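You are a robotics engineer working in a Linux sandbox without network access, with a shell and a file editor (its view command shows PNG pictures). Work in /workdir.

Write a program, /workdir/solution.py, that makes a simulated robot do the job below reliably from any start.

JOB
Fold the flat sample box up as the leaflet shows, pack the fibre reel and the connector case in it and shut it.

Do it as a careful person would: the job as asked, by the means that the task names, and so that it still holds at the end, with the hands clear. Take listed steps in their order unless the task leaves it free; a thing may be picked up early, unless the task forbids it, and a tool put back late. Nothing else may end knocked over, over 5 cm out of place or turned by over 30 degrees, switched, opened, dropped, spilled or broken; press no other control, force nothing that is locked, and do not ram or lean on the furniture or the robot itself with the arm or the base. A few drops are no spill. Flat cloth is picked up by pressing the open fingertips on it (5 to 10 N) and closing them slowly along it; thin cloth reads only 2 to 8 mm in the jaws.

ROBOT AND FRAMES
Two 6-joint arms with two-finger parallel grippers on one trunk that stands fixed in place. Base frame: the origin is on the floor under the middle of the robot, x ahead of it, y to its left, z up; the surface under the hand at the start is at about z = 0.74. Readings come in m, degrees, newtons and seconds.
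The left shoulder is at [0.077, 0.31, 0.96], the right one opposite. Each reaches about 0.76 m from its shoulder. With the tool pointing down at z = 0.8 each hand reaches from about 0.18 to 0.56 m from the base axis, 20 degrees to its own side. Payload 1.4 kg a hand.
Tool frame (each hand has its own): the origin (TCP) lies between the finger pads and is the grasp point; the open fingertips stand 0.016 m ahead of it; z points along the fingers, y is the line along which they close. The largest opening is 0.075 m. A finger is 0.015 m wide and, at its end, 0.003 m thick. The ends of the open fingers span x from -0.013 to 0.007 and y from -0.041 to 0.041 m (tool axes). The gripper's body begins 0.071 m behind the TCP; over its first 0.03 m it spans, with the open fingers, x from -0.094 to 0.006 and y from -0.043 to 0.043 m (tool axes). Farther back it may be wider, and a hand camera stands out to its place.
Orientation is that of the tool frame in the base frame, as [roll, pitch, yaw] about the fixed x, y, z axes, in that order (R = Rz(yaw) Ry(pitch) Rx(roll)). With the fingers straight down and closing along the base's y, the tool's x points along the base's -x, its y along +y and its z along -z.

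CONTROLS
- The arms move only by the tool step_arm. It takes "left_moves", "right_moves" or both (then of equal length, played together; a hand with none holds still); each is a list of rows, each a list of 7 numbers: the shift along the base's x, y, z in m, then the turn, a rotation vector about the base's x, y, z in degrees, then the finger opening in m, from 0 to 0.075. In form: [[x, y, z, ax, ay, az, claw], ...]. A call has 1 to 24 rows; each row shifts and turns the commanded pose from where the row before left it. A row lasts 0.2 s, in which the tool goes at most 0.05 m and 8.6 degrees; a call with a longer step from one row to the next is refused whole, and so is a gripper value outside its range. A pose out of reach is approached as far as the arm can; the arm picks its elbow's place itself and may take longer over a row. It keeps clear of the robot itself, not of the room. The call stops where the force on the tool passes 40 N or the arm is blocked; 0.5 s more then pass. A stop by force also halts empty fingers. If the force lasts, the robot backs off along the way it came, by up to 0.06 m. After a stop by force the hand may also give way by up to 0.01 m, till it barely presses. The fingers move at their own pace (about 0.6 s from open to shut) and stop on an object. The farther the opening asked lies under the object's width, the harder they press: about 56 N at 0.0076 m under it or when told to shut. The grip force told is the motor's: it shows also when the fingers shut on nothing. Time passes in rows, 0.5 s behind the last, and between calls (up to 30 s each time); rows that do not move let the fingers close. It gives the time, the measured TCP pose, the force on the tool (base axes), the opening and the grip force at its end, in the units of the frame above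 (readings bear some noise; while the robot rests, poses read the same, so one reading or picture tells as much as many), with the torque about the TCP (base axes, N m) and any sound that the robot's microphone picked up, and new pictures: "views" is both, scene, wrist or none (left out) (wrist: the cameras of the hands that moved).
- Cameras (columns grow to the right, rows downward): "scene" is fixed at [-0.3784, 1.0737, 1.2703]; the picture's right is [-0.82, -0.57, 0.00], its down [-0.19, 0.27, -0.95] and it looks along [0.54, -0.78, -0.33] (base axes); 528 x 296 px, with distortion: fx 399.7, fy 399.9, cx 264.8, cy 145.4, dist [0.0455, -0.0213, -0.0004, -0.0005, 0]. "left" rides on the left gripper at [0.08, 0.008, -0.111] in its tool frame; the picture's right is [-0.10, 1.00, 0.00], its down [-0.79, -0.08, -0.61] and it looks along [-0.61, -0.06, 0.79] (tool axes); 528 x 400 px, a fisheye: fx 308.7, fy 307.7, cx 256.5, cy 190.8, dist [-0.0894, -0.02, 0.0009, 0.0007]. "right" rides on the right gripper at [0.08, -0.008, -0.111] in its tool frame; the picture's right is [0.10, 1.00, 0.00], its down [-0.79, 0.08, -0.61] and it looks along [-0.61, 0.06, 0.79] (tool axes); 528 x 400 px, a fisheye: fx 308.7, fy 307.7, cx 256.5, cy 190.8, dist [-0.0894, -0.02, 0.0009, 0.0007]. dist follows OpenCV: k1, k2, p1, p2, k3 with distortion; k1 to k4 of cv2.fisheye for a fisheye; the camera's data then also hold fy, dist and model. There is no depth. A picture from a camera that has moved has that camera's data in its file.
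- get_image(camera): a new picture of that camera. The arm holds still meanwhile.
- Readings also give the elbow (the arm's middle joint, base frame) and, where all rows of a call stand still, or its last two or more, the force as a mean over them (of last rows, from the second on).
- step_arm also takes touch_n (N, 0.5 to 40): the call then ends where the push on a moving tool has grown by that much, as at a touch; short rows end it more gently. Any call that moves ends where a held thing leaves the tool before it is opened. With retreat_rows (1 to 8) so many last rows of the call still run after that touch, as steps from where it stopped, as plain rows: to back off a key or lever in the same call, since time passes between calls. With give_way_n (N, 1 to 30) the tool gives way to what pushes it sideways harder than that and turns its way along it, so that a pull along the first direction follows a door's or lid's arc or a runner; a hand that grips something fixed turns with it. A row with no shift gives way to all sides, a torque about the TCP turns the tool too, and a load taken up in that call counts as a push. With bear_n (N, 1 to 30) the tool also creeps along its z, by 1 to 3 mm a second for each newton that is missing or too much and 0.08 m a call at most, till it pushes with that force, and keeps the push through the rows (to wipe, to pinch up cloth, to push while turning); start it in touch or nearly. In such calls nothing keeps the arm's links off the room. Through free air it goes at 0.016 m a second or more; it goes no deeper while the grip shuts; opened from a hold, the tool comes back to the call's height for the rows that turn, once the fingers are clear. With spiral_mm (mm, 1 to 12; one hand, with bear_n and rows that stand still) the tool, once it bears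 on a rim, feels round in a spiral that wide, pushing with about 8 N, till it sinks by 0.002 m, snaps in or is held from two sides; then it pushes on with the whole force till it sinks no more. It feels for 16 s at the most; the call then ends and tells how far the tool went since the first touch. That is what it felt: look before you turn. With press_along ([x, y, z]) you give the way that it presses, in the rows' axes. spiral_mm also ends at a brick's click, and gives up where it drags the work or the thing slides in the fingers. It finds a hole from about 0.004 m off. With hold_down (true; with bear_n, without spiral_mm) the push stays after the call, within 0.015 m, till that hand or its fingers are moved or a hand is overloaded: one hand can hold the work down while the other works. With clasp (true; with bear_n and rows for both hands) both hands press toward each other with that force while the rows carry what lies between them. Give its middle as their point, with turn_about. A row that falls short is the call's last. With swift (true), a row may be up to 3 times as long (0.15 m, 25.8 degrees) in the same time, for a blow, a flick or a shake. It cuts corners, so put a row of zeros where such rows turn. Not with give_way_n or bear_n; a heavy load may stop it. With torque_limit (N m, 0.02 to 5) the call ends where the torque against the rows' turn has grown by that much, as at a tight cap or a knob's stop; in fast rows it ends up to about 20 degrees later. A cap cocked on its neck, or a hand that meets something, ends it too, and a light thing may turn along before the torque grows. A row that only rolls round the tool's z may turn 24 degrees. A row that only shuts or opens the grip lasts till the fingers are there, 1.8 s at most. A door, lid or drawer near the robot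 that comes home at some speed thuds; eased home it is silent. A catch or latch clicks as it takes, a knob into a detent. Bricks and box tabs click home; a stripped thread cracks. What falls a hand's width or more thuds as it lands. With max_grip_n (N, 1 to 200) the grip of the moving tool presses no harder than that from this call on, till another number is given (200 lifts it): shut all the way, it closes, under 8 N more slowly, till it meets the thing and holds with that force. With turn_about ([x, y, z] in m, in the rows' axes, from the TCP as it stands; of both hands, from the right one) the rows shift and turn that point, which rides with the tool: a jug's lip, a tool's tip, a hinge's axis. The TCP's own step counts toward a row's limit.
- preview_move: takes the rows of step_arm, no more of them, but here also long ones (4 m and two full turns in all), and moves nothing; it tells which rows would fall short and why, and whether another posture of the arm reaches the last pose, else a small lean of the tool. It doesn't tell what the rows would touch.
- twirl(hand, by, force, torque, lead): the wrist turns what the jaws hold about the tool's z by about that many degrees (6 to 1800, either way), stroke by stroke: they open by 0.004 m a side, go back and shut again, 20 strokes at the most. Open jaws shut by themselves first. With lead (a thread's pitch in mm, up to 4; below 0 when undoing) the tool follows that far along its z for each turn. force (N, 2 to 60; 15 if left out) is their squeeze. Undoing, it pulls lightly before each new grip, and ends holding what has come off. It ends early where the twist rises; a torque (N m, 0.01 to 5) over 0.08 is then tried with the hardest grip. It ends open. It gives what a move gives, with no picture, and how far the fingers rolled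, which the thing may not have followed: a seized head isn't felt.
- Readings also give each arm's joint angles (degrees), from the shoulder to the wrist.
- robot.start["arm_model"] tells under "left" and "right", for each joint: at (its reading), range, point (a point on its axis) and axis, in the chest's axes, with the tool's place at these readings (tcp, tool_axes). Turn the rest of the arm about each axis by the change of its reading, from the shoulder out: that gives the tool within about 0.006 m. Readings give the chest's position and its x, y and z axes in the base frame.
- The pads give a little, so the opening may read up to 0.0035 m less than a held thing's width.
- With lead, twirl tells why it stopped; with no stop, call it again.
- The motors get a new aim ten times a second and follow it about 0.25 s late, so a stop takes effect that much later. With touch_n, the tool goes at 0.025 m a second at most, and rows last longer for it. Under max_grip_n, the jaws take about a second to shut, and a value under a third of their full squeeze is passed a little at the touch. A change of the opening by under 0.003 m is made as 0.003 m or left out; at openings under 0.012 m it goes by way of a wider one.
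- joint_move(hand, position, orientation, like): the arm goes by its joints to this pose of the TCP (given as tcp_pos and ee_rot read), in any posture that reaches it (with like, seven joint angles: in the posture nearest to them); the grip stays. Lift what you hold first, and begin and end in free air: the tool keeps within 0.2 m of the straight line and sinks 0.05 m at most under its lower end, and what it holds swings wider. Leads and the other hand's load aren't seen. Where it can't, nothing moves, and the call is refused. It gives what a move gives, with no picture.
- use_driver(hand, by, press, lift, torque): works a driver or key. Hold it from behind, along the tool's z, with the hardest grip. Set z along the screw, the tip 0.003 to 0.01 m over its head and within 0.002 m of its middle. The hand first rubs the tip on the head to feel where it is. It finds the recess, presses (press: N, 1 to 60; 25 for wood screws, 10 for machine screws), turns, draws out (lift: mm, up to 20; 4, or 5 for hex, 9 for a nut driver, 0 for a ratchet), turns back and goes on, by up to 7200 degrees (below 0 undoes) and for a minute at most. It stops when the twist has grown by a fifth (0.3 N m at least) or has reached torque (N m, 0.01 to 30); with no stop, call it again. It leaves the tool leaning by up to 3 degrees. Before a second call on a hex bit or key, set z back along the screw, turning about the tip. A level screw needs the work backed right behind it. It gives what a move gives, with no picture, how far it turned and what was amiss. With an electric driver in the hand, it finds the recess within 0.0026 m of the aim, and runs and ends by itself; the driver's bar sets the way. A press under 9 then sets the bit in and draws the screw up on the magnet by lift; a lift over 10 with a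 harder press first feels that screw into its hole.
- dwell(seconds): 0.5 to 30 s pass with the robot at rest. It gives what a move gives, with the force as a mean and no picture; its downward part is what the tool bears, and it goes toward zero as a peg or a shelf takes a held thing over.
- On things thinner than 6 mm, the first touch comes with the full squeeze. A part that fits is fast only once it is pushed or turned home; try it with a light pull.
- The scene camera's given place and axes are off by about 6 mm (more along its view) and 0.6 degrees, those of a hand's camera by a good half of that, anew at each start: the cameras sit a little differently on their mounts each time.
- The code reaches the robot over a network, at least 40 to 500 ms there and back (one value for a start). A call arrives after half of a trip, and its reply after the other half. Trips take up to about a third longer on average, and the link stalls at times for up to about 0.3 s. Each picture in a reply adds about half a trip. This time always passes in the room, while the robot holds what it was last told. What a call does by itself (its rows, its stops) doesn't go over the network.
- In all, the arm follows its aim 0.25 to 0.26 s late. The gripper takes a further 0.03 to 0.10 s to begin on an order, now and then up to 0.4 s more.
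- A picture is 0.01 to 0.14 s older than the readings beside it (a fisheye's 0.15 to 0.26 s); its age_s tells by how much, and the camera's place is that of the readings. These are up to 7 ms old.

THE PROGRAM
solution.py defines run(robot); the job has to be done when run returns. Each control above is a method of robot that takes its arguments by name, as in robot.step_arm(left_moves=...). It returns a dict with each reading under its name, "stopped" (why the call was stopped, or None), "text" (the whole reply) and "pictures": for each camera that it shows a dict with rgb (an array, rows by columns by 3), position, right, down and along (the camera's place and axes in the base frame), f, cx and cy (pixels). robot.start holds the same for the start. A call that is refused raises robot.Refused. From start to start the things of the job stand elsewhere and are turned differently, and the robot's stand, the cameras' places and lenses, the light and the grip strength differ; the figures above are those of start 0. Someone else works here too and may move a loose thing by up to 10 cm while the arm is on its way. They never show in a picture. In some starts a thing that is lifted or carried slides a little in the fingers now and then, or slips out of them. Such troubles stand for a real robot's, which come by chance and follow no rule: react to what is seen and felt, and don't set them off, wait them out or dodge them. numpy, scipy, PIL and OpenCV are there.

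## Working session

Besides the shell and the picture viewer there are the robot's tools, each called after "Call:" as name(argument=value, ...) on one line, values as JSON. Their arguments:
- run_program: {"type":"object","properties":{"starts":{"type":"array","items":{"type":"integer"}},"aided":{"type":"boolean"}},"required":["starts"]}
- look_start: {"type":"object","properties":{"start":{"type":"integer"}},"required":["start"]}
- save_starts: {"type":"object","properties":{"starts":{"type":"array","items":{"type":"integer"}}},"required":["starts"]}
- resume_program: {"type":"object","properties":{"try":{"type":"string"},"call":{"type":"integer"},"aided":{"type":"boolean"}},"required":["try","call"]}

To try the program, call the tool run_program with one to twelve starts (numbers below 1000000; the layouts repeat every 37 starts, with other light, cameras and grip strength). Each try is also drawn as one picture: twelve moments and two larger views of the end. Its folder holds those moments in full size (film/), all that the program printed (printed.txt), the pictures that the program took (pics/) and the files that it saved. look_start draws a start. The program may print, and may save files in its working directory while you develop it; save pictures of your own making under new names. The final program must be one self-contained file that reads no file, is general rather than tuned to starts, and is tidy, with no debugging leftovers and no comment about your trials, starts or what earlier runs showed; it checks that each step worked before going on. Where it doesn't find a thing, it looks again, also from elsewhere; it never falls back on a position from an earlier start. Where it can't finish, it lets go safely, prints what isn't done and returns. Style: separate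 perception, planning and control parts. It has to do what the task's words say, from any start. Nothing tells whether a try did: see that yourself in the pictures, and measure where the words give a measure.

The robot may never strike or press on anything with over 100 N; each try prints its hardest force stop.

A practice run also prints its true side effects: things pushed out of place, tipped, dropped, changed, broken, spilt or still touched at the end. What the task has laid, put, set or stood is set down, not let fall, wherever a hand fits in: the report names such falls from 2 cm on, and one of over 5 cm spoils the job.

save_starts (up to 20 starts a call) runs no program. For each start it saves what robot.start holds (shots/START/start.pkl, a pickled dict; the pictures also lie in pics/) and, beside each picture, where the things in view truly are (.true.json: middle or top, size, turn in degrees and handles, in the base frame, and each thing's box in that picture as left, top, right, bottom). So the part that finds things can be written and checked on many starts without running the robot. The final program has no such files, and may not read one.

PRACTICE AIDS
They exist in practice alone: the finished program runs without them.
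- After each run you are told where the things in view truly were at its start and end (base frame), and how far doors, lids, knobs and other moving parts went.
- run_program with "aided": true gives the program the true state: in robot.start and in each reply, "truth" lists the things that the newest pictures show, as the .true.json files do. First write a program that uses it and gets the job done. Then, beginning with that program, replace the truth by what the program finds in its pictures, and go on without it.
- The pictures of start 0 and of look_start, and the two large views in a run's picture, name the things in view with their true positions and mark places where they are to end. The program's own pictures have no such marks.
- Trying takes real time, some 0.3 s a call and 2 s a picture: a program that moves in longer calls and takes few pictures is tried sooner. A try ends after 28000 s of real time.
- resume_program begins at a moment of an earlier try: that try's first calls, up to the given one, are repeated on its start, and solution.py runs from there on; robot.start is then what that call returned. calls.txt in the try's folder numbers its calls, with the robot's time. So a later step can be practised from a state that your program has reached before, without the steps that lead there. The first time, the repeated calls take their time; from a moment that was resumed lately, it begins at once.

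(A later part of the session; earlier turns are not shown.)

```bash
cd /workdir; wc -l src/*.py
```

```text
   117 src/00_head.py
   114 src/10_arm.py
    51 src/15_hull.py
   159 src/20_box.py
   315 src/30_see.py
   253 src/35_track.py
    38 src/40_cal.py
   238 src/50_ctl.py
   259 src/60_plan.py
   494 src/62_ways.py
   334 src/64_steps.py
   441 src/70_act.py
   141 src/75_look.py
   278 src/80_job.py
  3232 total
```

```bash
cd /workdir; cat src/50_ctl.py
```

```text
# ---------------------------------------------------------------------------
# Control
# ---------------------------------------------------------------------------

def read_pose(reading, hand):
    rotation = Rotation.from_euler("xyz", reading[hand + "_ee_rot"], degrees=True).as_matrix()
    return frame(reading[hand + "_tcp_pos"], rotation)


def after_row(pose, row):
    """The commanded pose after a row of step_arm."""
    return frame(pose[:3, 3] + row[:3], Rotation.from_rotvec(row[3:6], degrees=True).as_matrix() @ pose[:3, :3])


class Goal:
    """A tool pose with the finger opening and the force that the tool is to exert there.

    The force is given in base axes; it acts at the point `at` of the tool frame.
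    `box` is how the box will be by then, where the move itself shifts it.
    """

    def __init__(self, pose, width=None, force=(0, 0, 0), at=(0, 0, TIP), box=None):
        self.pose, self.width, self.box = pose, width, box
        self.force, self.at = np.asarray(force, float), at
        self.wrench = np.concatenate([self.force, cross(pose[:3, :3] @ at, self.force)])

    def plus(self, force):
        return Goal(self.pose, self.width, self.force + force, self.at, self.box)


class Servo:
    """One soft arm. Its command leads the aim by what friction and the wanted force take."""

    def __init__(self, hand, reading):
        self.hand = hand
        self.command = read_pose(reading, hand)
        self.width = min(reading[hand + "_width"], OPEN)
        self.wrench = np.zeros(6)
        self.band = np.radians([[0, -0.1, -0.25, 0, 0, 0], [0] * 6]).T
        self.doubt = np.tile(np.diag(np.radians([0.25, 0.12]) ** 2), (6, 1, 1))
        self.drag = np.zeros(6)
        self.play = np.zeros(6)
        self.aim = self.learnt_at = inverse(hand, self.command)
        self.update(reading)

    def update(self, reading):
        q = np.radians(np.delete(reading[self.hand + "_joint angles"], 2))
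        finer = inverse(self.hand, read_pose(reading, self.hand))
        if finer is not None and abs(finer - q).max() < 0.004:
            q = (q + finer) / 2
        commanded = inverse(self.hand, self.command)
        if commanded is not None:
            self.strain = commanded - q
            self.play = GEAR_PLAY * np.tanh(2 * np.degrees(self.strain))
        self.q = q - self.play

    def restart(self, reading):
        """After a stop, go on from where the arm is."""
        self.command = read_pose(reading, self.hand)
        self.update(reading)
        self.aim, self.drag, self.wrench = self.q, np.zeros(6), np.zeros(6)

    def row(self, q, width, wrench):
        """The row that aims the joints at q."""
        half = friction_band(q) + GEAR_PLAY + self.band[:, 1]
        self.drag = np.clip(self.drag + 10 * (q - self.aim) / half, -1, 1)
        self.aim, self.width, self.wrench = q, width, wrench
        lead = self.band[:, 0] + self.drag * half
        motors = q + lead + strain_for(self.hand, q, wrench)[0]
        target = forward(self.hand, np.clip(motors, *(JOINT_RANGES + (0.01, -0.01)).T))
        shift = target[:3, 3] - self.command[:3, 3]
        swing = np.degrees(rotation_vector(target @ inv(self.command)))
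        self.command = target
        return np.r_[shift, swing, np.clip(width, 0, OPEN)]

    def learn(self):
        """After a move through free air: what the dragged joints miss is missing in their lead.
        A Kalman filter keeps the middle and the extra width of each joint's friction band."""
        change = min(norm((self.aim - self.learnt_at)[1:4]), 0.5) / np.sin(self.aim[2] - 0.2) ** 2
        self.doubt[:, 0, 0] += (np.array([0.003, 0.008, 0.01, 0.006, 0.003, 0.003]) * change) ** 2 + 0.0005 ** 2
        self.learnt_at = self.aim
        for j in np.flatnonzero(abs(self.drag) > 0.99):
            sides = np.array([1, np.sign(self.drag[j])])
            gain = self.doubt[j] @ sides / (sides @ self.doubt[j] @ sides + np.radians(0.22) ** 2)
            self.band[j] += gain * np.clip(self.aim[j] - self.q[j], -0.025, 0.025)
            self.doubt[j] -= np.outer(gain, sides @ self.doubt[j])


class Rig:
    """Both arms, driven by true tool poses in the base frame."""

    def __init__(self, robot):
        self.robot, self.reading = robot, robot.start
        self.servos = {hand: Servo(hand, robot.start) for hand in HANDS}
        self.calibration = Calibration()
        self.clicks = 0
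        self.first_pictures = {name: Picture(data) for name, data in robot.start["pictures"].items()}
        for hand in HANDS:
            picture = self.first_pictures[hand]
            picture.hand, picture.joints = hand, self.servos[hand].q
            self.calibration.mounts[hand] = find_camera_mount([picture], inv(read_pose(robot.start, hand)) @ picture.told)

    def model(self, hand):
        return self.calibration.models[hand]

    def tool(self, hand):
        """Where the tool is."""
        return self.model(hand).tool(self.servos[hand].q)

    def aim(self, hand):
        """Where the tool was last sent."""
        return self.model(hand).tool(self.servos[hand].aim)

    def width(self, hand):
        return self.reading[hand + "_width"]

    def joints(self, hand, pose):
        q = self.model(hand).joints(pose)
        if joint_room(q) < 0:
            raise Trouble(f"the {hand} hand cannot reach {pose[:3, 3].round(3)}")
        return q

    def play(self, tracks, carrying=False, **options):
        """Play lists of (joint angles, opening, wrench), one list a hand, side by side; tells whether all went well.
        Unless something is being carried, it does not matter if the fingers lose their hold on the way."""
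        rows, sources = {hand: [] for hand in tracks}, []
        commands = {hand: self.servos[hand].command for hand in tracks}
        for i in range(max(len(track) for track in tracks.values())):
            steps = {hand: self.servos[hand].row(*track[min(i, len(track) - 1)]) for hand, track in tracks.items()}
            parts = int(max(max(norm(s[:3]) / 0.048, norm(s[3:6]) / 8.3) for s in steps.values())) + 1
            sources += [i] * parts
            for hand, step in steps.items():
                rows[hand] += [[float(v) for v in (*step[:6] / parts, step[6])]] * parts
        for part in np.array_split(range(len(sources)), -(-len(sources) // 24)):
            try:
                self.reading = self.robot.step_arm(
                    **{hand + "_moves": [moves[i] for i in part] for hand, moves in rows.items()}, **options)
            except self.robot.Refused as refusal:
                for hand, command in commands.items():
                    self.servos[hand].restart(self.reading)
                    self.servos[hand].command = reduce(after_row, rows[hand][:part[0]], command)
                raise Trouble(f"a move was refused ({refusal})")
            self.clicks += str(self.reading.get("heard")).count("click")
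            upset = self.reading["stopped"] or "out of reach" in self.reading["text"]
            if upset:
                break
        for hand, servo in self.servos.items():
            (servo.restart if upset and hand in tracks else servo.update)(self.reading)
        lost = re.search(r"row (\d+).*held thing left", str(self.reading["stopped"]))
        if lost and not carrying:
            done = sources[part[0] + min(int(lost[1]), len(part)) - 1]
            return self.play({hand: track[min(done, len(track) - 1):] + track[-1:] for hand, track in tracks.items()}, True, **options)
        return not upset

    def line(self, hand, goals, step=0.008, degrees=3):
        """Track through goals on straight lines from the present aim; it eases out and rests."""
        servo = self.servos[hand]
        poses, widths, wrenches, marks = [self.aim(hand)], [servo.width], [servo.wrench], [0.0]
        for goal in goals:
            goal = goal if isinstance(goal, Goal) else Goal(goal)
            marks.append(marks[-1] + max(norm(goal.pose[:3, 3] - poses[-1][:3, 3]) / step,
                                         np.degrees(norm(rotation_vector(goal.pose @ inv(poses[-1])))) / degrees,
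                                         norm(goal.wrench[:3] - wrenches[-1][:3]) / 4, 0.3))
            poses.append(goal.pose)
            widths.append(widths[-1] if goal.width is None else goal.width)
            wrenches.append(goal.wrench)
        speeds = np.r_[0.5, np.ones(max(0, int(marks[-1] - 0.5))), 0.6, 0.25]
        track = []
        for at in np.interp(np.cumsum(speeds) * marks[-1] / speeds.sum(), marks, range(len(marks))):
            i = min(int(at), len(marks) - 2)
            t = at - i
            track.append((self.joints(hand, blend(poses[i], poses[i + 1], t)),
                          widths[i] + t * (widths[i + 1] - widths[i]),
                          wrenches[i] + t * (wrenches[i + 1] - wrenches[i])))
        return track + track[-1:]

    def swing(self, hand, way, width):
        """Track through joint angles, for long ways through free air."""
        way = np.array([self.servos[hand].aim, *way])
        marks = np.cumsum([0, *(np.degrees(abs(np.diff(way, axis=0)) / (4, 3.5, 5, 6, 6, 7.5)).max(1) + 0.01)])
        speeds = np.r_[0.35, 0.7, np.ones(max(0, int(marks[-1] - 1.5))), 0.7, 0.4, 0.15, 0]
        at = marks[-1] * np.cumsum(speeds) / speeds.sum()
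        joints = np.array([np.interp(at, marks, angles) for angles in way.T]).T
        return [(q, width, np.zeros(6)) for q in joints]

    def move(self, hand, *goals, step=0.008, degrees=3, **options):
        return self.play({hand: self.line(hand, goals, step, degrees)}, **options)

    def grip(self, hand, width, rows=4, **options):
        servo = self.servos[hand]
        return self.play({hand: [(servo.aim, width, servo.wrench)] * rows}, **options)

    def grasp(self, hand, force):
        """Shut the fingers with a force; returns the opening at which they stop."""
        self.grip(hand, 0.0, rows=7, max_grip_n=force)
        return self.width(hand)

    def settle(self, hand, tolerance=0.002, tries=2):
        """In free air, nudge the joints that lie farthest off until the fingertips are where they were sent."""
        servo = self.servos[hand]
        servo.learn()
        for _ in range(tries):
            error = servo.aim - servo.q
            motion = jacobian(hand, servo.q)
            misses = (motion[:3] + np.cross(motion[3:].T, TIP * self.tool(hand)[:3, 2]).T) * error
            if norm(misses.sum(1)) < tolerance:
                break
            choices = np.array(list(product((0, 1), repeat=6)))
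            scatter = (norm(motion[:3], axis=0) * np.radians(0.15)) ** 2
            left = norm((1 - choices) @ misses.T, axis=1) ** 2 + choices @ scatter
            chosen = choices[left.argmin()] > 0
            if not chosen.any():
                break
            same = chosen & (servo.drag * np.sign(error) > 0.99)
            servo.band[same, 0] += 0.4 * error[same]
            servo.drag = np.where(chosen, np.sign(error), 0.6 * servo.drag)
            self.grip(hand, servo.width, rows=2)
            servo.learn()

    def hull(self, hand):
        return self.model(hand).hull(self.servos[hand].q, self.width(hand))

    def camera(self, hand, q):
        return self.model(hand).tool(q) @ self.calibration.mounts[hand]

    def look_from_afar(self):
        """A new picture from the fixed camera."""
        return Picture(self.robot.get_image(camera="scene")["pictures"]["scene"])

    def look(self, hand):
        """A new picture from a hand's camera, placed by the calibration."""
        picture = Picture(self.robot.get_image(camera=hand)["pictures"][hand])
        picture.hand, picture.joints = hand, self.servos[hand].q
        picture.pose = self.camera(hand, picture.joints)
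        picture.hide(self.hull(other(hand)))
        return picture
```

```bash
cd /workdir; cat src/70_act.py
```

```text
# ---------------------------------------------------------------------------
# Control: the moves of the job
# ---------------------------------------------------------------------------

class Worker:
    """Carries out what the planner has chosen."""

    def __init__(self, rig, planner):
        self.rig, self.planner = rig, planner
        self.hold = self.busy = None

    def go(self, hand, goal):
        """Through free air to a goal. The other hand makes way if it has to, and takes up its hold again."""
        rig, hold = self.rig, self.hold
        end = rig.joints(hand, goal.pose)
        width = rig.servos[hand].width if goal.width is None else goal.width
        for attempt in range(3):
            way, lack = self.planner.route(hand, end, width)
            if (attempt or lack > (0.015 if self.hold else 0.006)) and self.retire(other(hand)):
                way, lack = self.planner.route(hand, end, width)
            if lack < 0.025 and rig.play({hand: rig.swing(hand, way, width)}):
                rig.servos[hand].learn()
                if hold:
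                    with self.staying(hand):
                        self.press(hold)
                return
        raise Trouble(f"the {hand} hand has no free way")

    @contextmanager
    def staying(self, hand):
        """Meanwhile this hand does not make way."""
        before, self.busy = self.busy, hand
        try:
            yield
        finally:
            self.busy = before

    def rests(self, hand):
        return norm(self.rig.aim(hand)[:3, 3] - rest_pose(hand)[:3, 3]) < 0.02

    def retire(self, hand):
        """Send a hand to its place of rest; tells whether it went."""
        if hand == self.busy or self.rests(hand):
            return False
        if self.hold and self.hold.hand == hand:
            self.let_go()
        free = not (self.busy or self.hold)
        for _ in range(3):
            if not self.rests(hand):
                way, lack = self.planner.route(hand, self.rig.joints(hand, rest_pose(hand)), self.rig.servos[hand].width)
                with self.staying(hand):
                    if lack > 0.012 and free and self.retire(other(hand)):
                        continue
                self.rig.play({hand: self.rig.swing(hand, way, self.rig.servos[hand].width)})
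        return True

    def make_way(self, option, poses=(), slack=0.0):
        """Send the other hand off if it stands where an option is to be carried out, or where the box is to go."""
        reach, beside = self.planner.reach(option.hand, option.keys()), self.planner.parked(other(option.hand))
        gaps = [self.planner.box.at(pose).gap(beside.balls) - 0.02 for pose in poses]
        if min(gaps + [1 if reach.balls is None else reach.leeway_to(beside)]) < 0.012 - slack:
            self.retire(other(option.hand))

    def press(self, hold):
        if hold is self.hold:
            return
        self.let_go()
        self.make_way(hold)
        self.go(hold.hand, hold.goal(0.04 if hold.sprung.any() else 0.06, sprung=1))
        self.rig.move(hold.hand, hold.goal(0.008, sprung=1), hold.goal(sprung=1), hold.goal(), hold.pressing())
        self.hold = hold

    def let_go(self):
        if self.hold:
            hold, self.hold = self.hold, None
            hold.spot = np.r_[apply(self.rig.tool(hold.hand), hold.corner)[:2], hold.spot[2]]
            if hold.sprung.any():
                self.rig.move(hold.hand, hold.goal(), hold.goal(0.003, sprung=1), step=0.004)
                self.rig.move(hold.hand, hold.goal(0.04, sprung=1), step=0.012)
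            else:
                self.rig.move(hold.hand, hold.goal(), hold.goal(self.headroom(hold.hand, hold.goal().pose, 0.065)), step=0.012)

    def follow(self, hand, goals, met=0.7, **options):
        """One goal a row, while the holding hand meets a share of the force."""
        tracks = {hand: goals}
        if self.hold:
            tracks[self.hold.hand] = [self.hold.pressing(met * goal.wrench[:3]) for goal in goals]
        return self.both(tracks, **options)

    def both(self, tracks, **options):
        """One goal a row for each hand."""
        return self.rig.play({hand: [(self.rig.joints(hand, goal.pose), goal.width, goal.wrench) for goal in track]
                              for hand, track in tracks.items()}, **options)

    def drive(self, stroke, rest, start, end, stride, tolerance=2.5):
        """Push a panel that rests at one angle to another, a stride at a time; the push grows while the panel
        lags. Returns the angle that it reached."""
        rig, hand, reached, share, drift = self.rig, stroke.hand, start, stroke.FIRST, 0.0
        plane = stroke.crease[:3, :3:2]
        for _ in range(int((end - start) / stride) + 4):
            aim = min(reached + stride, end)
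            rows = int(np.radians(aim - reached) * stroke.length / 0.005) + 2
            inward = np.clip(stroke.STEER * drift, -2, 3)
            self.follow(hand, [stroke.pushing(angle, share * crease_strain(angle, rest)).plus(-inward * plane @ stroke.axes(angle)[0])
                               for angle in np.linspace(reached, aim, rows + 1)[1:]])
            reached, miss = stroke.progress(rig.tool(hand), aim)
            drift = (stroke.tip_of(rig.tool(hand)) - stroke.tip_of(stroke.pushing(reached).pose)) @ stroke.axes(reached)[0]
            self.note("drive", aim, reached, 1000 * drift, 10 * share)
            if reached > end - tolerance or miss > 0.016:
                break
            lag = norm(stroke.pushing(aim).pose[:3, 3] - stroke.pushing(reached).pose[:3, 3]) * np.sign(aim - reached)
            onward = plane @ stroke.axes(reached)[1]
            missing = 0.7 * lag * stiffness(hand, rig.servos[hand].q, onward)
            share = np.clip(share + np.clip(missing / stroke.moment * stroke.length, -0.3, 0.35), 0.3, 2.1)
        return reached

    def relax(self, stroke, rest, reached):
        """Go back along a stroke, so that the panel springs back gently."""
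        rest = max(rest, springs_back(reached))
        back = rest - 0.008 / np.radians(stroke.length)
        rows = int(np.radians(reached - back) * stroke.length / 0.007) + 3
        self.follow(stroke.hand, [stroke.pushing(angle, 0.7 * crease_strain(angle, rest))
                                  for angle in np.linspace(reached, back, rows + 1)[1:]])

    def headroom(self, hand, pose, height):
        """How much of a height a hand can rise from a pose, within its reach and clear of the other arm."""
        beside, width = self.planner.parked(other(hand)), self.rig.servos[hand].width
        joints = [self.rig.model(hand).joints(frame(share * height * UP) @ pose) for share in np.linspace(0, 1, 6)]
        leeways = [self.planner.standing(hand, q, width).leeway_to(beside) if joint_room(q) > 0.5 else -1 for q in joints]
        return height * np.cumprod(np.array(leeways[1:]) > min(0.004, max(leeways[0], -0.02) - 0.001)).mean()

    def rise(self, hand, height=0.06):
        """Go straight up, as far as there is room."""
        pose = self.rig.aim(hand)
        self.rig.move(hand, Goal(frame(self.headroom(hand, pose, height) * UP) @ pose), step=0.012)

    def above(self, goal, height):
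        return Goal(frame(height * UP) @ goal.pose, goal.width)

    def drag(self, *drags, poses=()):
        """Press with one hand or both, and slide what lies under the fingers."""
        self.let_go()
        self.make_way(drags[0], poses)
        for drag, staying in zip(drags, (None, drags[0].hand)):
            with self.staying(staying):
                self.press(drag)
            self.hold = None
        rows = int(max(norm(np.diff(drag.path, axis=0), axis=1).sum() for drag in drags) / 0.006) + 2
        self.both({drag.hand: [drag.sliding(share) for share in np.r_[np.linspace(0, 1, rows), 1, 1]] for drag in drags})
        for self.hold in drags:
            self.let_go()

    def carry(self, carry):
        """Take the box by a wall and lead it along some poses. Returns the pose at which it was let go."""
        rig, hand, first, last = self.rig, carry.hand, carry.poses[0], carry.poses[-1]
        self.let_go()
        self.make_way(carry, carry.poses)
        self.go(hand, carry.goal(first, 0.05, carry.opening))
        for height in (0.031, 0):
            rig.move(hand, carry.goal(first, height, carry.opening))
            rig.settle(hand)
        thickness, reached = rig.grasp(hand, 20), first
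        self.note("wall", 10000 * thickness)
        if thickness > 0.001:
            if rig.move(hand, *[carry.goal(pose, 0.003) for pose in carry.poses], carry.goal(last), degrees=2.5, carrying=True):
                rig.settle(hand, 0.002, 1)
            reached = min(carry.poses, key=lambda pose: norm(to_vector(inv(carry.goal(pose).pose) @ rig.tool(hand))))
        rig.grip(hand, Carry.OPENING)
        self.rise(hand, 0.055)
        return reached

    def prise(self, stroke):
        """Lift a flat panel by its edge. Returns the angle that it reached.

        The tips land beside the edge and push toward it while they are slowly relieved. So only the
        wrist yields, and they are still on the table when they meet the edge."""
        rig, hand, grip = self.rig, stroke.hand, stroke.GRIP
        beside = stroke.tip(0) - (0.007, 0)
        self.go(hand, stroke.goal(beside + (-0.003, 0.05)))
        rig.move(hand, stroke.goal(beside + (-0.001, 0.011)))
        rig.settle(hand, 0.003)
        rig.move(hand, stroke.goal(beside), stroke.goal(beside - (0, 0.001), (0, -4)), step=0.003)
        landed = stroke.tip_of(rig.tool(hand))
        self.follow(hand, [stroke.goal(beside - (0, 0.001), (share * grip, -4)) for share in (0.4, 0.7, 1)]
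                    + [stroke.goal(beside + (0, 0.0006 * row - 0.001), (grip, 0.6 * row - 4)) for row in range(6)], 0.4)
        shift = np.array([stroke.tip_of(rig.tool(hand))[0], landed[1] + 0.001]) - stroke.tip(0)
        self.note("land", 1000 * (landed - stroke.tip(0)), 1000 * (stroke.tip_of(rig.tool(hand)) - stroke.tip(0)))
        best, level = 0, shift * (1, 0)
        for angles in np.array_split(np.r_[0.3, 0.8, 1.5, np.linspace(2.5, stroke.TOP, 17)], 3):
            self.follow(hand, [stroke.goal(level + stroke.tip(angle), stroke.force(angle, grip, 0.82 * min(1, angle / 13)))
                               for angle in angles], 0.4)
            x, z = stroke.tip_of(rig.tool(hand)) - shift - stroke.offset()
            self.note("prise", angles[-1], np.degrees(np.arctan2(z, -x)), 1000 * (np.hypot(x, z) - stroke.length))
            if abs(np.hypot(x, z) - stroke.length) > 0.015:
                break
            best = np.degrees(np.arctan2(z, -x))
        rest = springs_back(best)
        self.follow(hand, [stroke.goal(level + stroke.tip(angle), stroke.force(angle, grip * share, 0.6 * share))
                           for angle, share in zip(np.linspace(angles[-1], rest, 11)[1:], np.linspace(0.9, 0.3, 10))], 0.4)
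        rig.move(hand, stroke.goal(level + stroke.tip(rest) + (-0.006, 0.001)),
                 stroke.goal(level + stroke.tip(rest) + (-0.018, 0.025)))
        return best

    def lift(self, stroke):
        """Get the fingers under the lid's edge and bend the lid so far that it stays well off the table."""
        rig, hand = self.rig, stroke.hand
        self.go(hand, stroke.goal(stroke.low(-0.025) + (0, 0.05)))
        rig.move(hand, stroke.goal(stroke.low(-0.016) + (0, 0.011)), stroke.goal(stroke.low(0.007) + (0, 0.009)))
        rig.settle(hand, 0.003)
        rig.move(hand, stroke.goal(stroke.low() + (0, 0.001)), stroke.anchored(), step=0.004)
        self.relax(stroke, 0, self.drive(stroke, 0, stroke.start(), stroke.TOP, 20))
        clear = np.maximum(stroke.tip_of(rig.aim(hand)) - (0.022, 0), (-1, stroke.low()[1] + 0.008))
        rig.move(hand, stroke.goal(clear), stroke.goal(clear + (-0.008, 0.035)))

    def pinch(self, stroke, hold):
        """Take a panel by its edge and turn it up. While the jaws shut, the hand rises ahead of them."""
        rig, hand = self.rig, stroke.hand
        self.make_way(stroke)
        self.go(hand, self.above(stroke.fork(stroke.SHORT), 0.04))
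        rig.settle(hand, 0.005, 1)
        rig.move(hand, stroke.fork(stroke.SHORT), stroke.fork())
        rig.settle(hand)
        self.note("under")
        rig.move(hand, stroke.forked(stroke.start, 0.002, 0.004), step=0.004, max_grip_n=25)
        self.note("propped")
        goals = [stroke.forked(angle) for angle in np.linspace(stroke.start, stroke.aligned, 9)]
        widths = [goal.width if goal.width > 0.013 else 0.0 for goal in goals]
        self.follow(hand, [Goal(goal.pose, width) for goal, width in zip(goals + 3 * goals[-1:], widths[:1] + widths + [0, 0])])
        thickness = rig.width(hand)
        self.note("pinch", 10000 * thickness)
        if thickness > 0.001:
            self.let_go()
            with self.staying(hand):
                self.make_way(stroke, slack=0.012)
            rig.move(hand, stroke.turned(0), step=0.005, degrees=2)
            if hold:
                with self.staying(hand):
                    self.press(hold)
            rig.move(hand, *[stroke.turned(share) for share in np.linspace(0, 1, 6)], degrees=4)
            self.note("pinch", 10000 * rig.width(hand))
            rig.move(hand, *[stroke.turned(share) for share in np.linspace(1, 0.3, 5)], degrees=5)
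        rig.grip(hand, 0.03)
        rig.move(hand, Goal(rig.aim(hand) @ frame((0, 0, -0.04))), step=0.012)

    def note(self, *what):
        pass

    def sweep(self, stroke, start, end, seconds):
        """Lay a panel that stands ajar over to the angle `end`."""
        rig, hand = self.rig, stroke.hand
        low = -CARD / 2 + stroke.ahead((0, -1)) + 0.003
        under = np.maximum(stroke.tip(start - 3), (-1, low))
        self.go(hand, stroke.goal((under[0] - 0.016, stroke.length + 0.025)))
        rig.move(hand, stroke.goal(under - (0.013, 0)))
        rig.settle(hand)
        rig.move(hand, stroke.goal(under), step=0.004)
        self.crease(stroke, start, start - 3, end, 17, seconds)
        self.rise(hand, 0.045)

    def crease(self, stroke, rest, start, end, stride, seconds):
        """Bend a panel to the angle `end`, keep it there a while and let it spring back."""
        reached = self.drive(stroke, rest, start, end, stride)
        if seconds:
            self.rig.robot.dwell(seconds=seconds)
        self.relax(stroke, rest, reached)

    def tuck(self, stroke, start, end, seconds):
        """Lead an ear from its angle round to the angle `end`."""
        rig, hand = self.rig, stroke.hand
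        self.go(hand, self.above(stroke.ready(start), 0.055))
        rig.move(hand, stroke.ready(start), stroke.pushing(start - 14, 0))
        rig.settle(hand)
        self.crease(stroke, start, start - 14, end, 45, seconds)
        self.rise(hand, 0.055)

    def roll(self, stroke, box):
        """Raise the front wall, roll the inner wall over the ears and squeeze it home. Returns how many clicks were heard."""
        rig, hand, start = self.rig, stroke.hand, box.angle("front") + 0.5 * box.angle("rim")
        ready = stroke.pushing(start, 0)
        ready.pose = frame(-0.014 * stroke.crease[:3, 0]) @ ready.pose
        self.go(hand, self.above(ready, 0.05))
        rig.move(hand, ready)
        rig.settle(hand)
        rig.move(hand, stroke.pushing(start, 0), step=0.005)
        reached = self.drive(stroke, start, start, 95, 32, 8)
        reached = self.drive(stroke, start, reached, 185, 24, 5)
        self.follow(hand, [stroke.pushing(angle) for angle in np.r_[np.arange(reached, 208, 4), 208]], max_grip_n=15)
        rig.clicks = 0
        for attempt in range(4):
            if attempt % 2 == 0 and not rig.clicks:
                self.squeeze_home(stroke)
            rig.move(hand, stroke.astride(0.014, 0.016, (0, 3)), stroke.astride(0.014, 0.016), step=0.004)
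            self.follow(hand, [stroke.seating(0)] * 5 + [stroke.seating(tilt) for tilt in np.linspace(0, stroke.SEAT, 8)]
                        + [stroke.seating(stroke.SEAT)] * 2, max_grip_n=22 + 4 * attempt)
            self.note("roll", 1000 * stroke.tip_of(rig.tool(hand)), 10000 * rig.width(hand))
            if rig.clicks > 1 or rig.clicks and attempt > 1:
                break
            rig.move(hand, stroke.astride(0.014, 0.02, tilt=stroke.SEAT), stroke.astride(0.014, 0.018))
        rig.move(hand, stroke.astride(0.016, 0.026, tilt=stroke.SEAT), stroke.astride(0.03, 0.026),
                 stroke.astride(0.07, 0.026))
        self.note("roll")
        return rig.clicks

    def squeeze_home(self, stroke):
        """Go down to the floor astride the half-rolled wall and squeeze its edge over the slots."""
        rig, hand = self.rig, stroke.hand
        for press in (12, 15, 18):
            top = max(stroke.tip_of(rig.tool(hand))[1], 0.003)
            self.follow(hand, [stroke.astride(0.003 + (top - 0.003) * (1 - share), 0.029 + 0.2 * (top - 0.003) * (1 - share),
                                              (1.5, 5 * (1 - share) - press)) for share in np.r_[np.linspace(0, 1, 8), 1]])
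            self.note("roll", 1000 * stroke.tip_of(rig.tool(hand)), 10000 * rig.width(hand))
            if stroke.tip_of(rig.tool(hand))[1] < 0.007:
                break
        self.follow(hand, [stroke.astride(0.002, 0.029, (1, -press)) for press in (8, 4, 1, 0)])
        self.follow(hand, [Goal(stroke.astride(0.003, width).pose, 0.0) for width in (0.024, 0.019, 0.014, *[0.01] * 5)],
                    max_grip_n=30)
        self.note("roll", 1000 * stroke.tip_of(rig.tool(hand)), 10000 * rig.width(hand))

    def raise_back(self, stroke):
        """Bring the fingertips to the lid's hinge and push the back wall upright."""
        rig, hand = self.rig, stroke.hand
        self.go(hand, Goal(frame(0.04 * UP - 0.02 * stroke.crease[:3, 0]) @ stroke.ready().pose, 0.0))
        rig.move(hand, stroke.ready())
        rig.settle(hand, 0.003)
        if stroke.low:
            rig.move(hand, stroke.lifting(stroke.rest), step=0.005)
            self.follow(hand, [stroke.lifting(angle) for angle in np.r_[np.arange(stroke.rest, stroke.roomy, 3), stroke.roomy]])
            self.note("close", 1000 * (stroke.tip_of(rig.tool(hand)) - stroke.tip_of(rig.aim(hand))))
            self.follow(hand, [stroke.sliding(radius) for radius in np.linspace(LID - stroke.depth, stroke.NEAR, 15)])
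            for drag in (1.2, 2, 3):
                short = stroke.tip_of(rig.tool(hand)) - stroke.tip_of(rig.aim(hand))
                self.note("close", 1000 * short)
                if short @ stroke.axes(stroke.roomy)[0] < 0.005:
                    break
                self.follow(hand, [stroke.sliding(stroke.NEAR, drag)] * 3)
        else:
            rig.move(hand, stroke.pushing(stroke.start, 0), step=0.005)
        return self.drive(stroke, stroke.box.angle("back") - 12, stroke.start, 91, 15)

    def release_back(self, stroke):
        """Let the back wall spring back gently."""
        self.follow(stroke.hand, [stroke.pushing(angle, share) for angle, share in
                                  zip(np.linspace(90, 50, 8), np.linspace(0.7, 0, 8))])
        away = Goal(frame(-0.025 * stroke.crease[:3, 0]) @ stroke.pushing(50).pose)
        self.rig.move(stroke.hand, away, Goal(frame(0.04 * UP - 0.04 * stroke.crease[:3, 0]) @ away.pose))

    def shut(self, stroke, horn, hold, flap):
        """Push the lid over the box, lead its flap in with the other hand and press it home."""
        rig, hand, forward = self.rig, stroke.hand, stroke.crease[:3, 0]
        lid = stroke.start
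        if lid < stroke.WAITING:
            self.press(hold)
        touch = stroke.pushing(lid, 0)
        back = -stroke.crease[:3, :3:2] @ stroke.axes(max(lid, 90))[1]
        self.go(hand, Goal(frame(0.03 * UP + 0.04 * back) @ touch.pose, 0.0))
        rig.move(hand, Goal(frame(0.012 * back) @ touch.pose))
        rig.settle(hand)
        rig.move(hand, touch, step=0.004)
        if lid < stroke.WAITING:
            self.drive(stroke, lid, lid, stroke.WAITING - 1, 22)
            lid = stroke.WAITING
            self.follow(hand, [stroke.pushing(lid, 0.85)] * 2)
        stages, anchor = horn.stages(lid, flap), stroke.tip_of(rig.tool(hand)) - (0, WALL)
        if self.hold:
            self.hold = None
            rig.move(horn.hand, hold.goal(), hold.goal(0.004), step=0.004)
        else:
            self.go(horn.hand, horn.leading(stages[0], (0.04, 0.005)))
        rig.move(horn.hand, horn.leading(stages[0], (0.01, -0.005)), horn.leading(stages[0]), step=0.005)
        rig.settle(horn.hand)
        self.lead_flap(stroke, horn, stages, anchor)
        rig.move(horn.hand, *[Goal(frame(shift) @ rig.aim(horn.hand)) for shift in (0.022 * forward, 0.045 * forward + 0.05 * UP)],
                 step=0.005)
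        rig.move(hand, stroke.bearing(181, (3, -15)), step=0.003)
        rig.robot.dwell(seconds=4)
        rig.move(hand, stroke.bearing(181, (0, 0)), self.above(stroke.bearing(181, (0, 0)), 0.012), step=0.003)
        self.rise(hand, 0.05)

    def lead_flap(self, stroke, horn, stages, anchor):
        """Both hands go through the stages together. The hand on the lid tells how far the box has slid."""
        rig, lead, slid = self.rig, np.zeros(2), np.zeros(2)
        for before, stage in zip(stages, stages[1:]):
            for _ in range(3):
                rows = np.linspace(before, stage, 7)[[1, 2, 3, 4, 5, 6, 6]]
                self.both({stroke.hand: [stroke.bearing(row[0], row[1:3]) for row in rows],
                           horn.hand: [horn.leading(row, slid + lead) for row in rows]})
                x, z = stroke.tip_of(rig.tool(stroke.hand)) - (0, WALL)
                slid[0] = np.clip(x - np.sqrt(max(anchor @ anchor - z * z, 0)), -0.012, 0.012)
                miss = horn.tip_of(rig.tool(horn.hand)) - stage[3:5] - slid
                lead = np.clip(lead - (0.5, 0.6) * np.where(miss < 0, 0.5 * miss, miss), -0.02, 0.015)
                self.note("close", stage[0], 1000 * slid[0], 1000 * miss)
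                before = stage
                if miss[0] < 0.005 or not 159 < stage[0] < 165:
                    break

    def transfer(self, move):
        """From above an item, take it, carry it and set it down; tells whether it stayed in the fingers."""
        rig, hand, item = self.rig, move.hand, move.item

        def carried_to(*goals, **pace):
            return (abs(rig.width(hand) - item.size[1]) < 0.005 and rig.move(hand, *goals, carrying=True, **pace)
                    and abs(rig.width(hand) - item.size[1]) < 0.005)

        rig.move(hand, move.goal(item.pose, OPEN, 0.03))
        rig.settle(hand)
        rig.move(hand, move.goal(item.pose, OPEN))
        rig.settle(hand)
        rig.grasp(hand, 20)
        self.note("grasp", 1000 * rig.width(hand))
        held = carried_to(*[move.goal(pose, 0) for pose in move.way], step=0.012, degrees=4)
        if held:
            rig.settle(hand)
            held = carried_to(move.goal(move.target, 0, 0.008))
        if held:
            rig.settle(hand)
            rig.move(hand, move.goal(move.target, 0, -0.001), step=0.003)
            rig.grip(hand, min(OPEN, move.loose))
            item.pose = move.target
        else:
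            self.set_down(hand)
            item.pose = on_table(*rig.tool(hand)[:2, 3], heading(item.pose))
        self.rise(hand, 0.06)
        return held

    def set_down(self, hand):
        """Open a hand; an item that it holds is first lowered until it stands."""
        rig, pose = self.rig, self.rig.aim(hand)
        if rig.servos[hand].width == 0 and rig.width(hand) > 0.018:
            rig.move(hand, Goal(frame(min(0, TABLE_Z + 0.021 - pose[2, 3]) * UP) @ pose), step=0.005)
        rig.grip(hand, min(OPEN, rig.width(hand) + 0.012))

    def withdraw(self):
        """Let go of everything and bring both hands to rest."""
        self.let_go()
        for hand in sorted(HANDS, key=lambda hand: -self.rig.tool(hand)[2, 3]):
            if not self.rests(hand):
                self.set_down(hand)
                self.rise(hand)
        for hand in 2 * HANDS:
            self.retire(hand)
```

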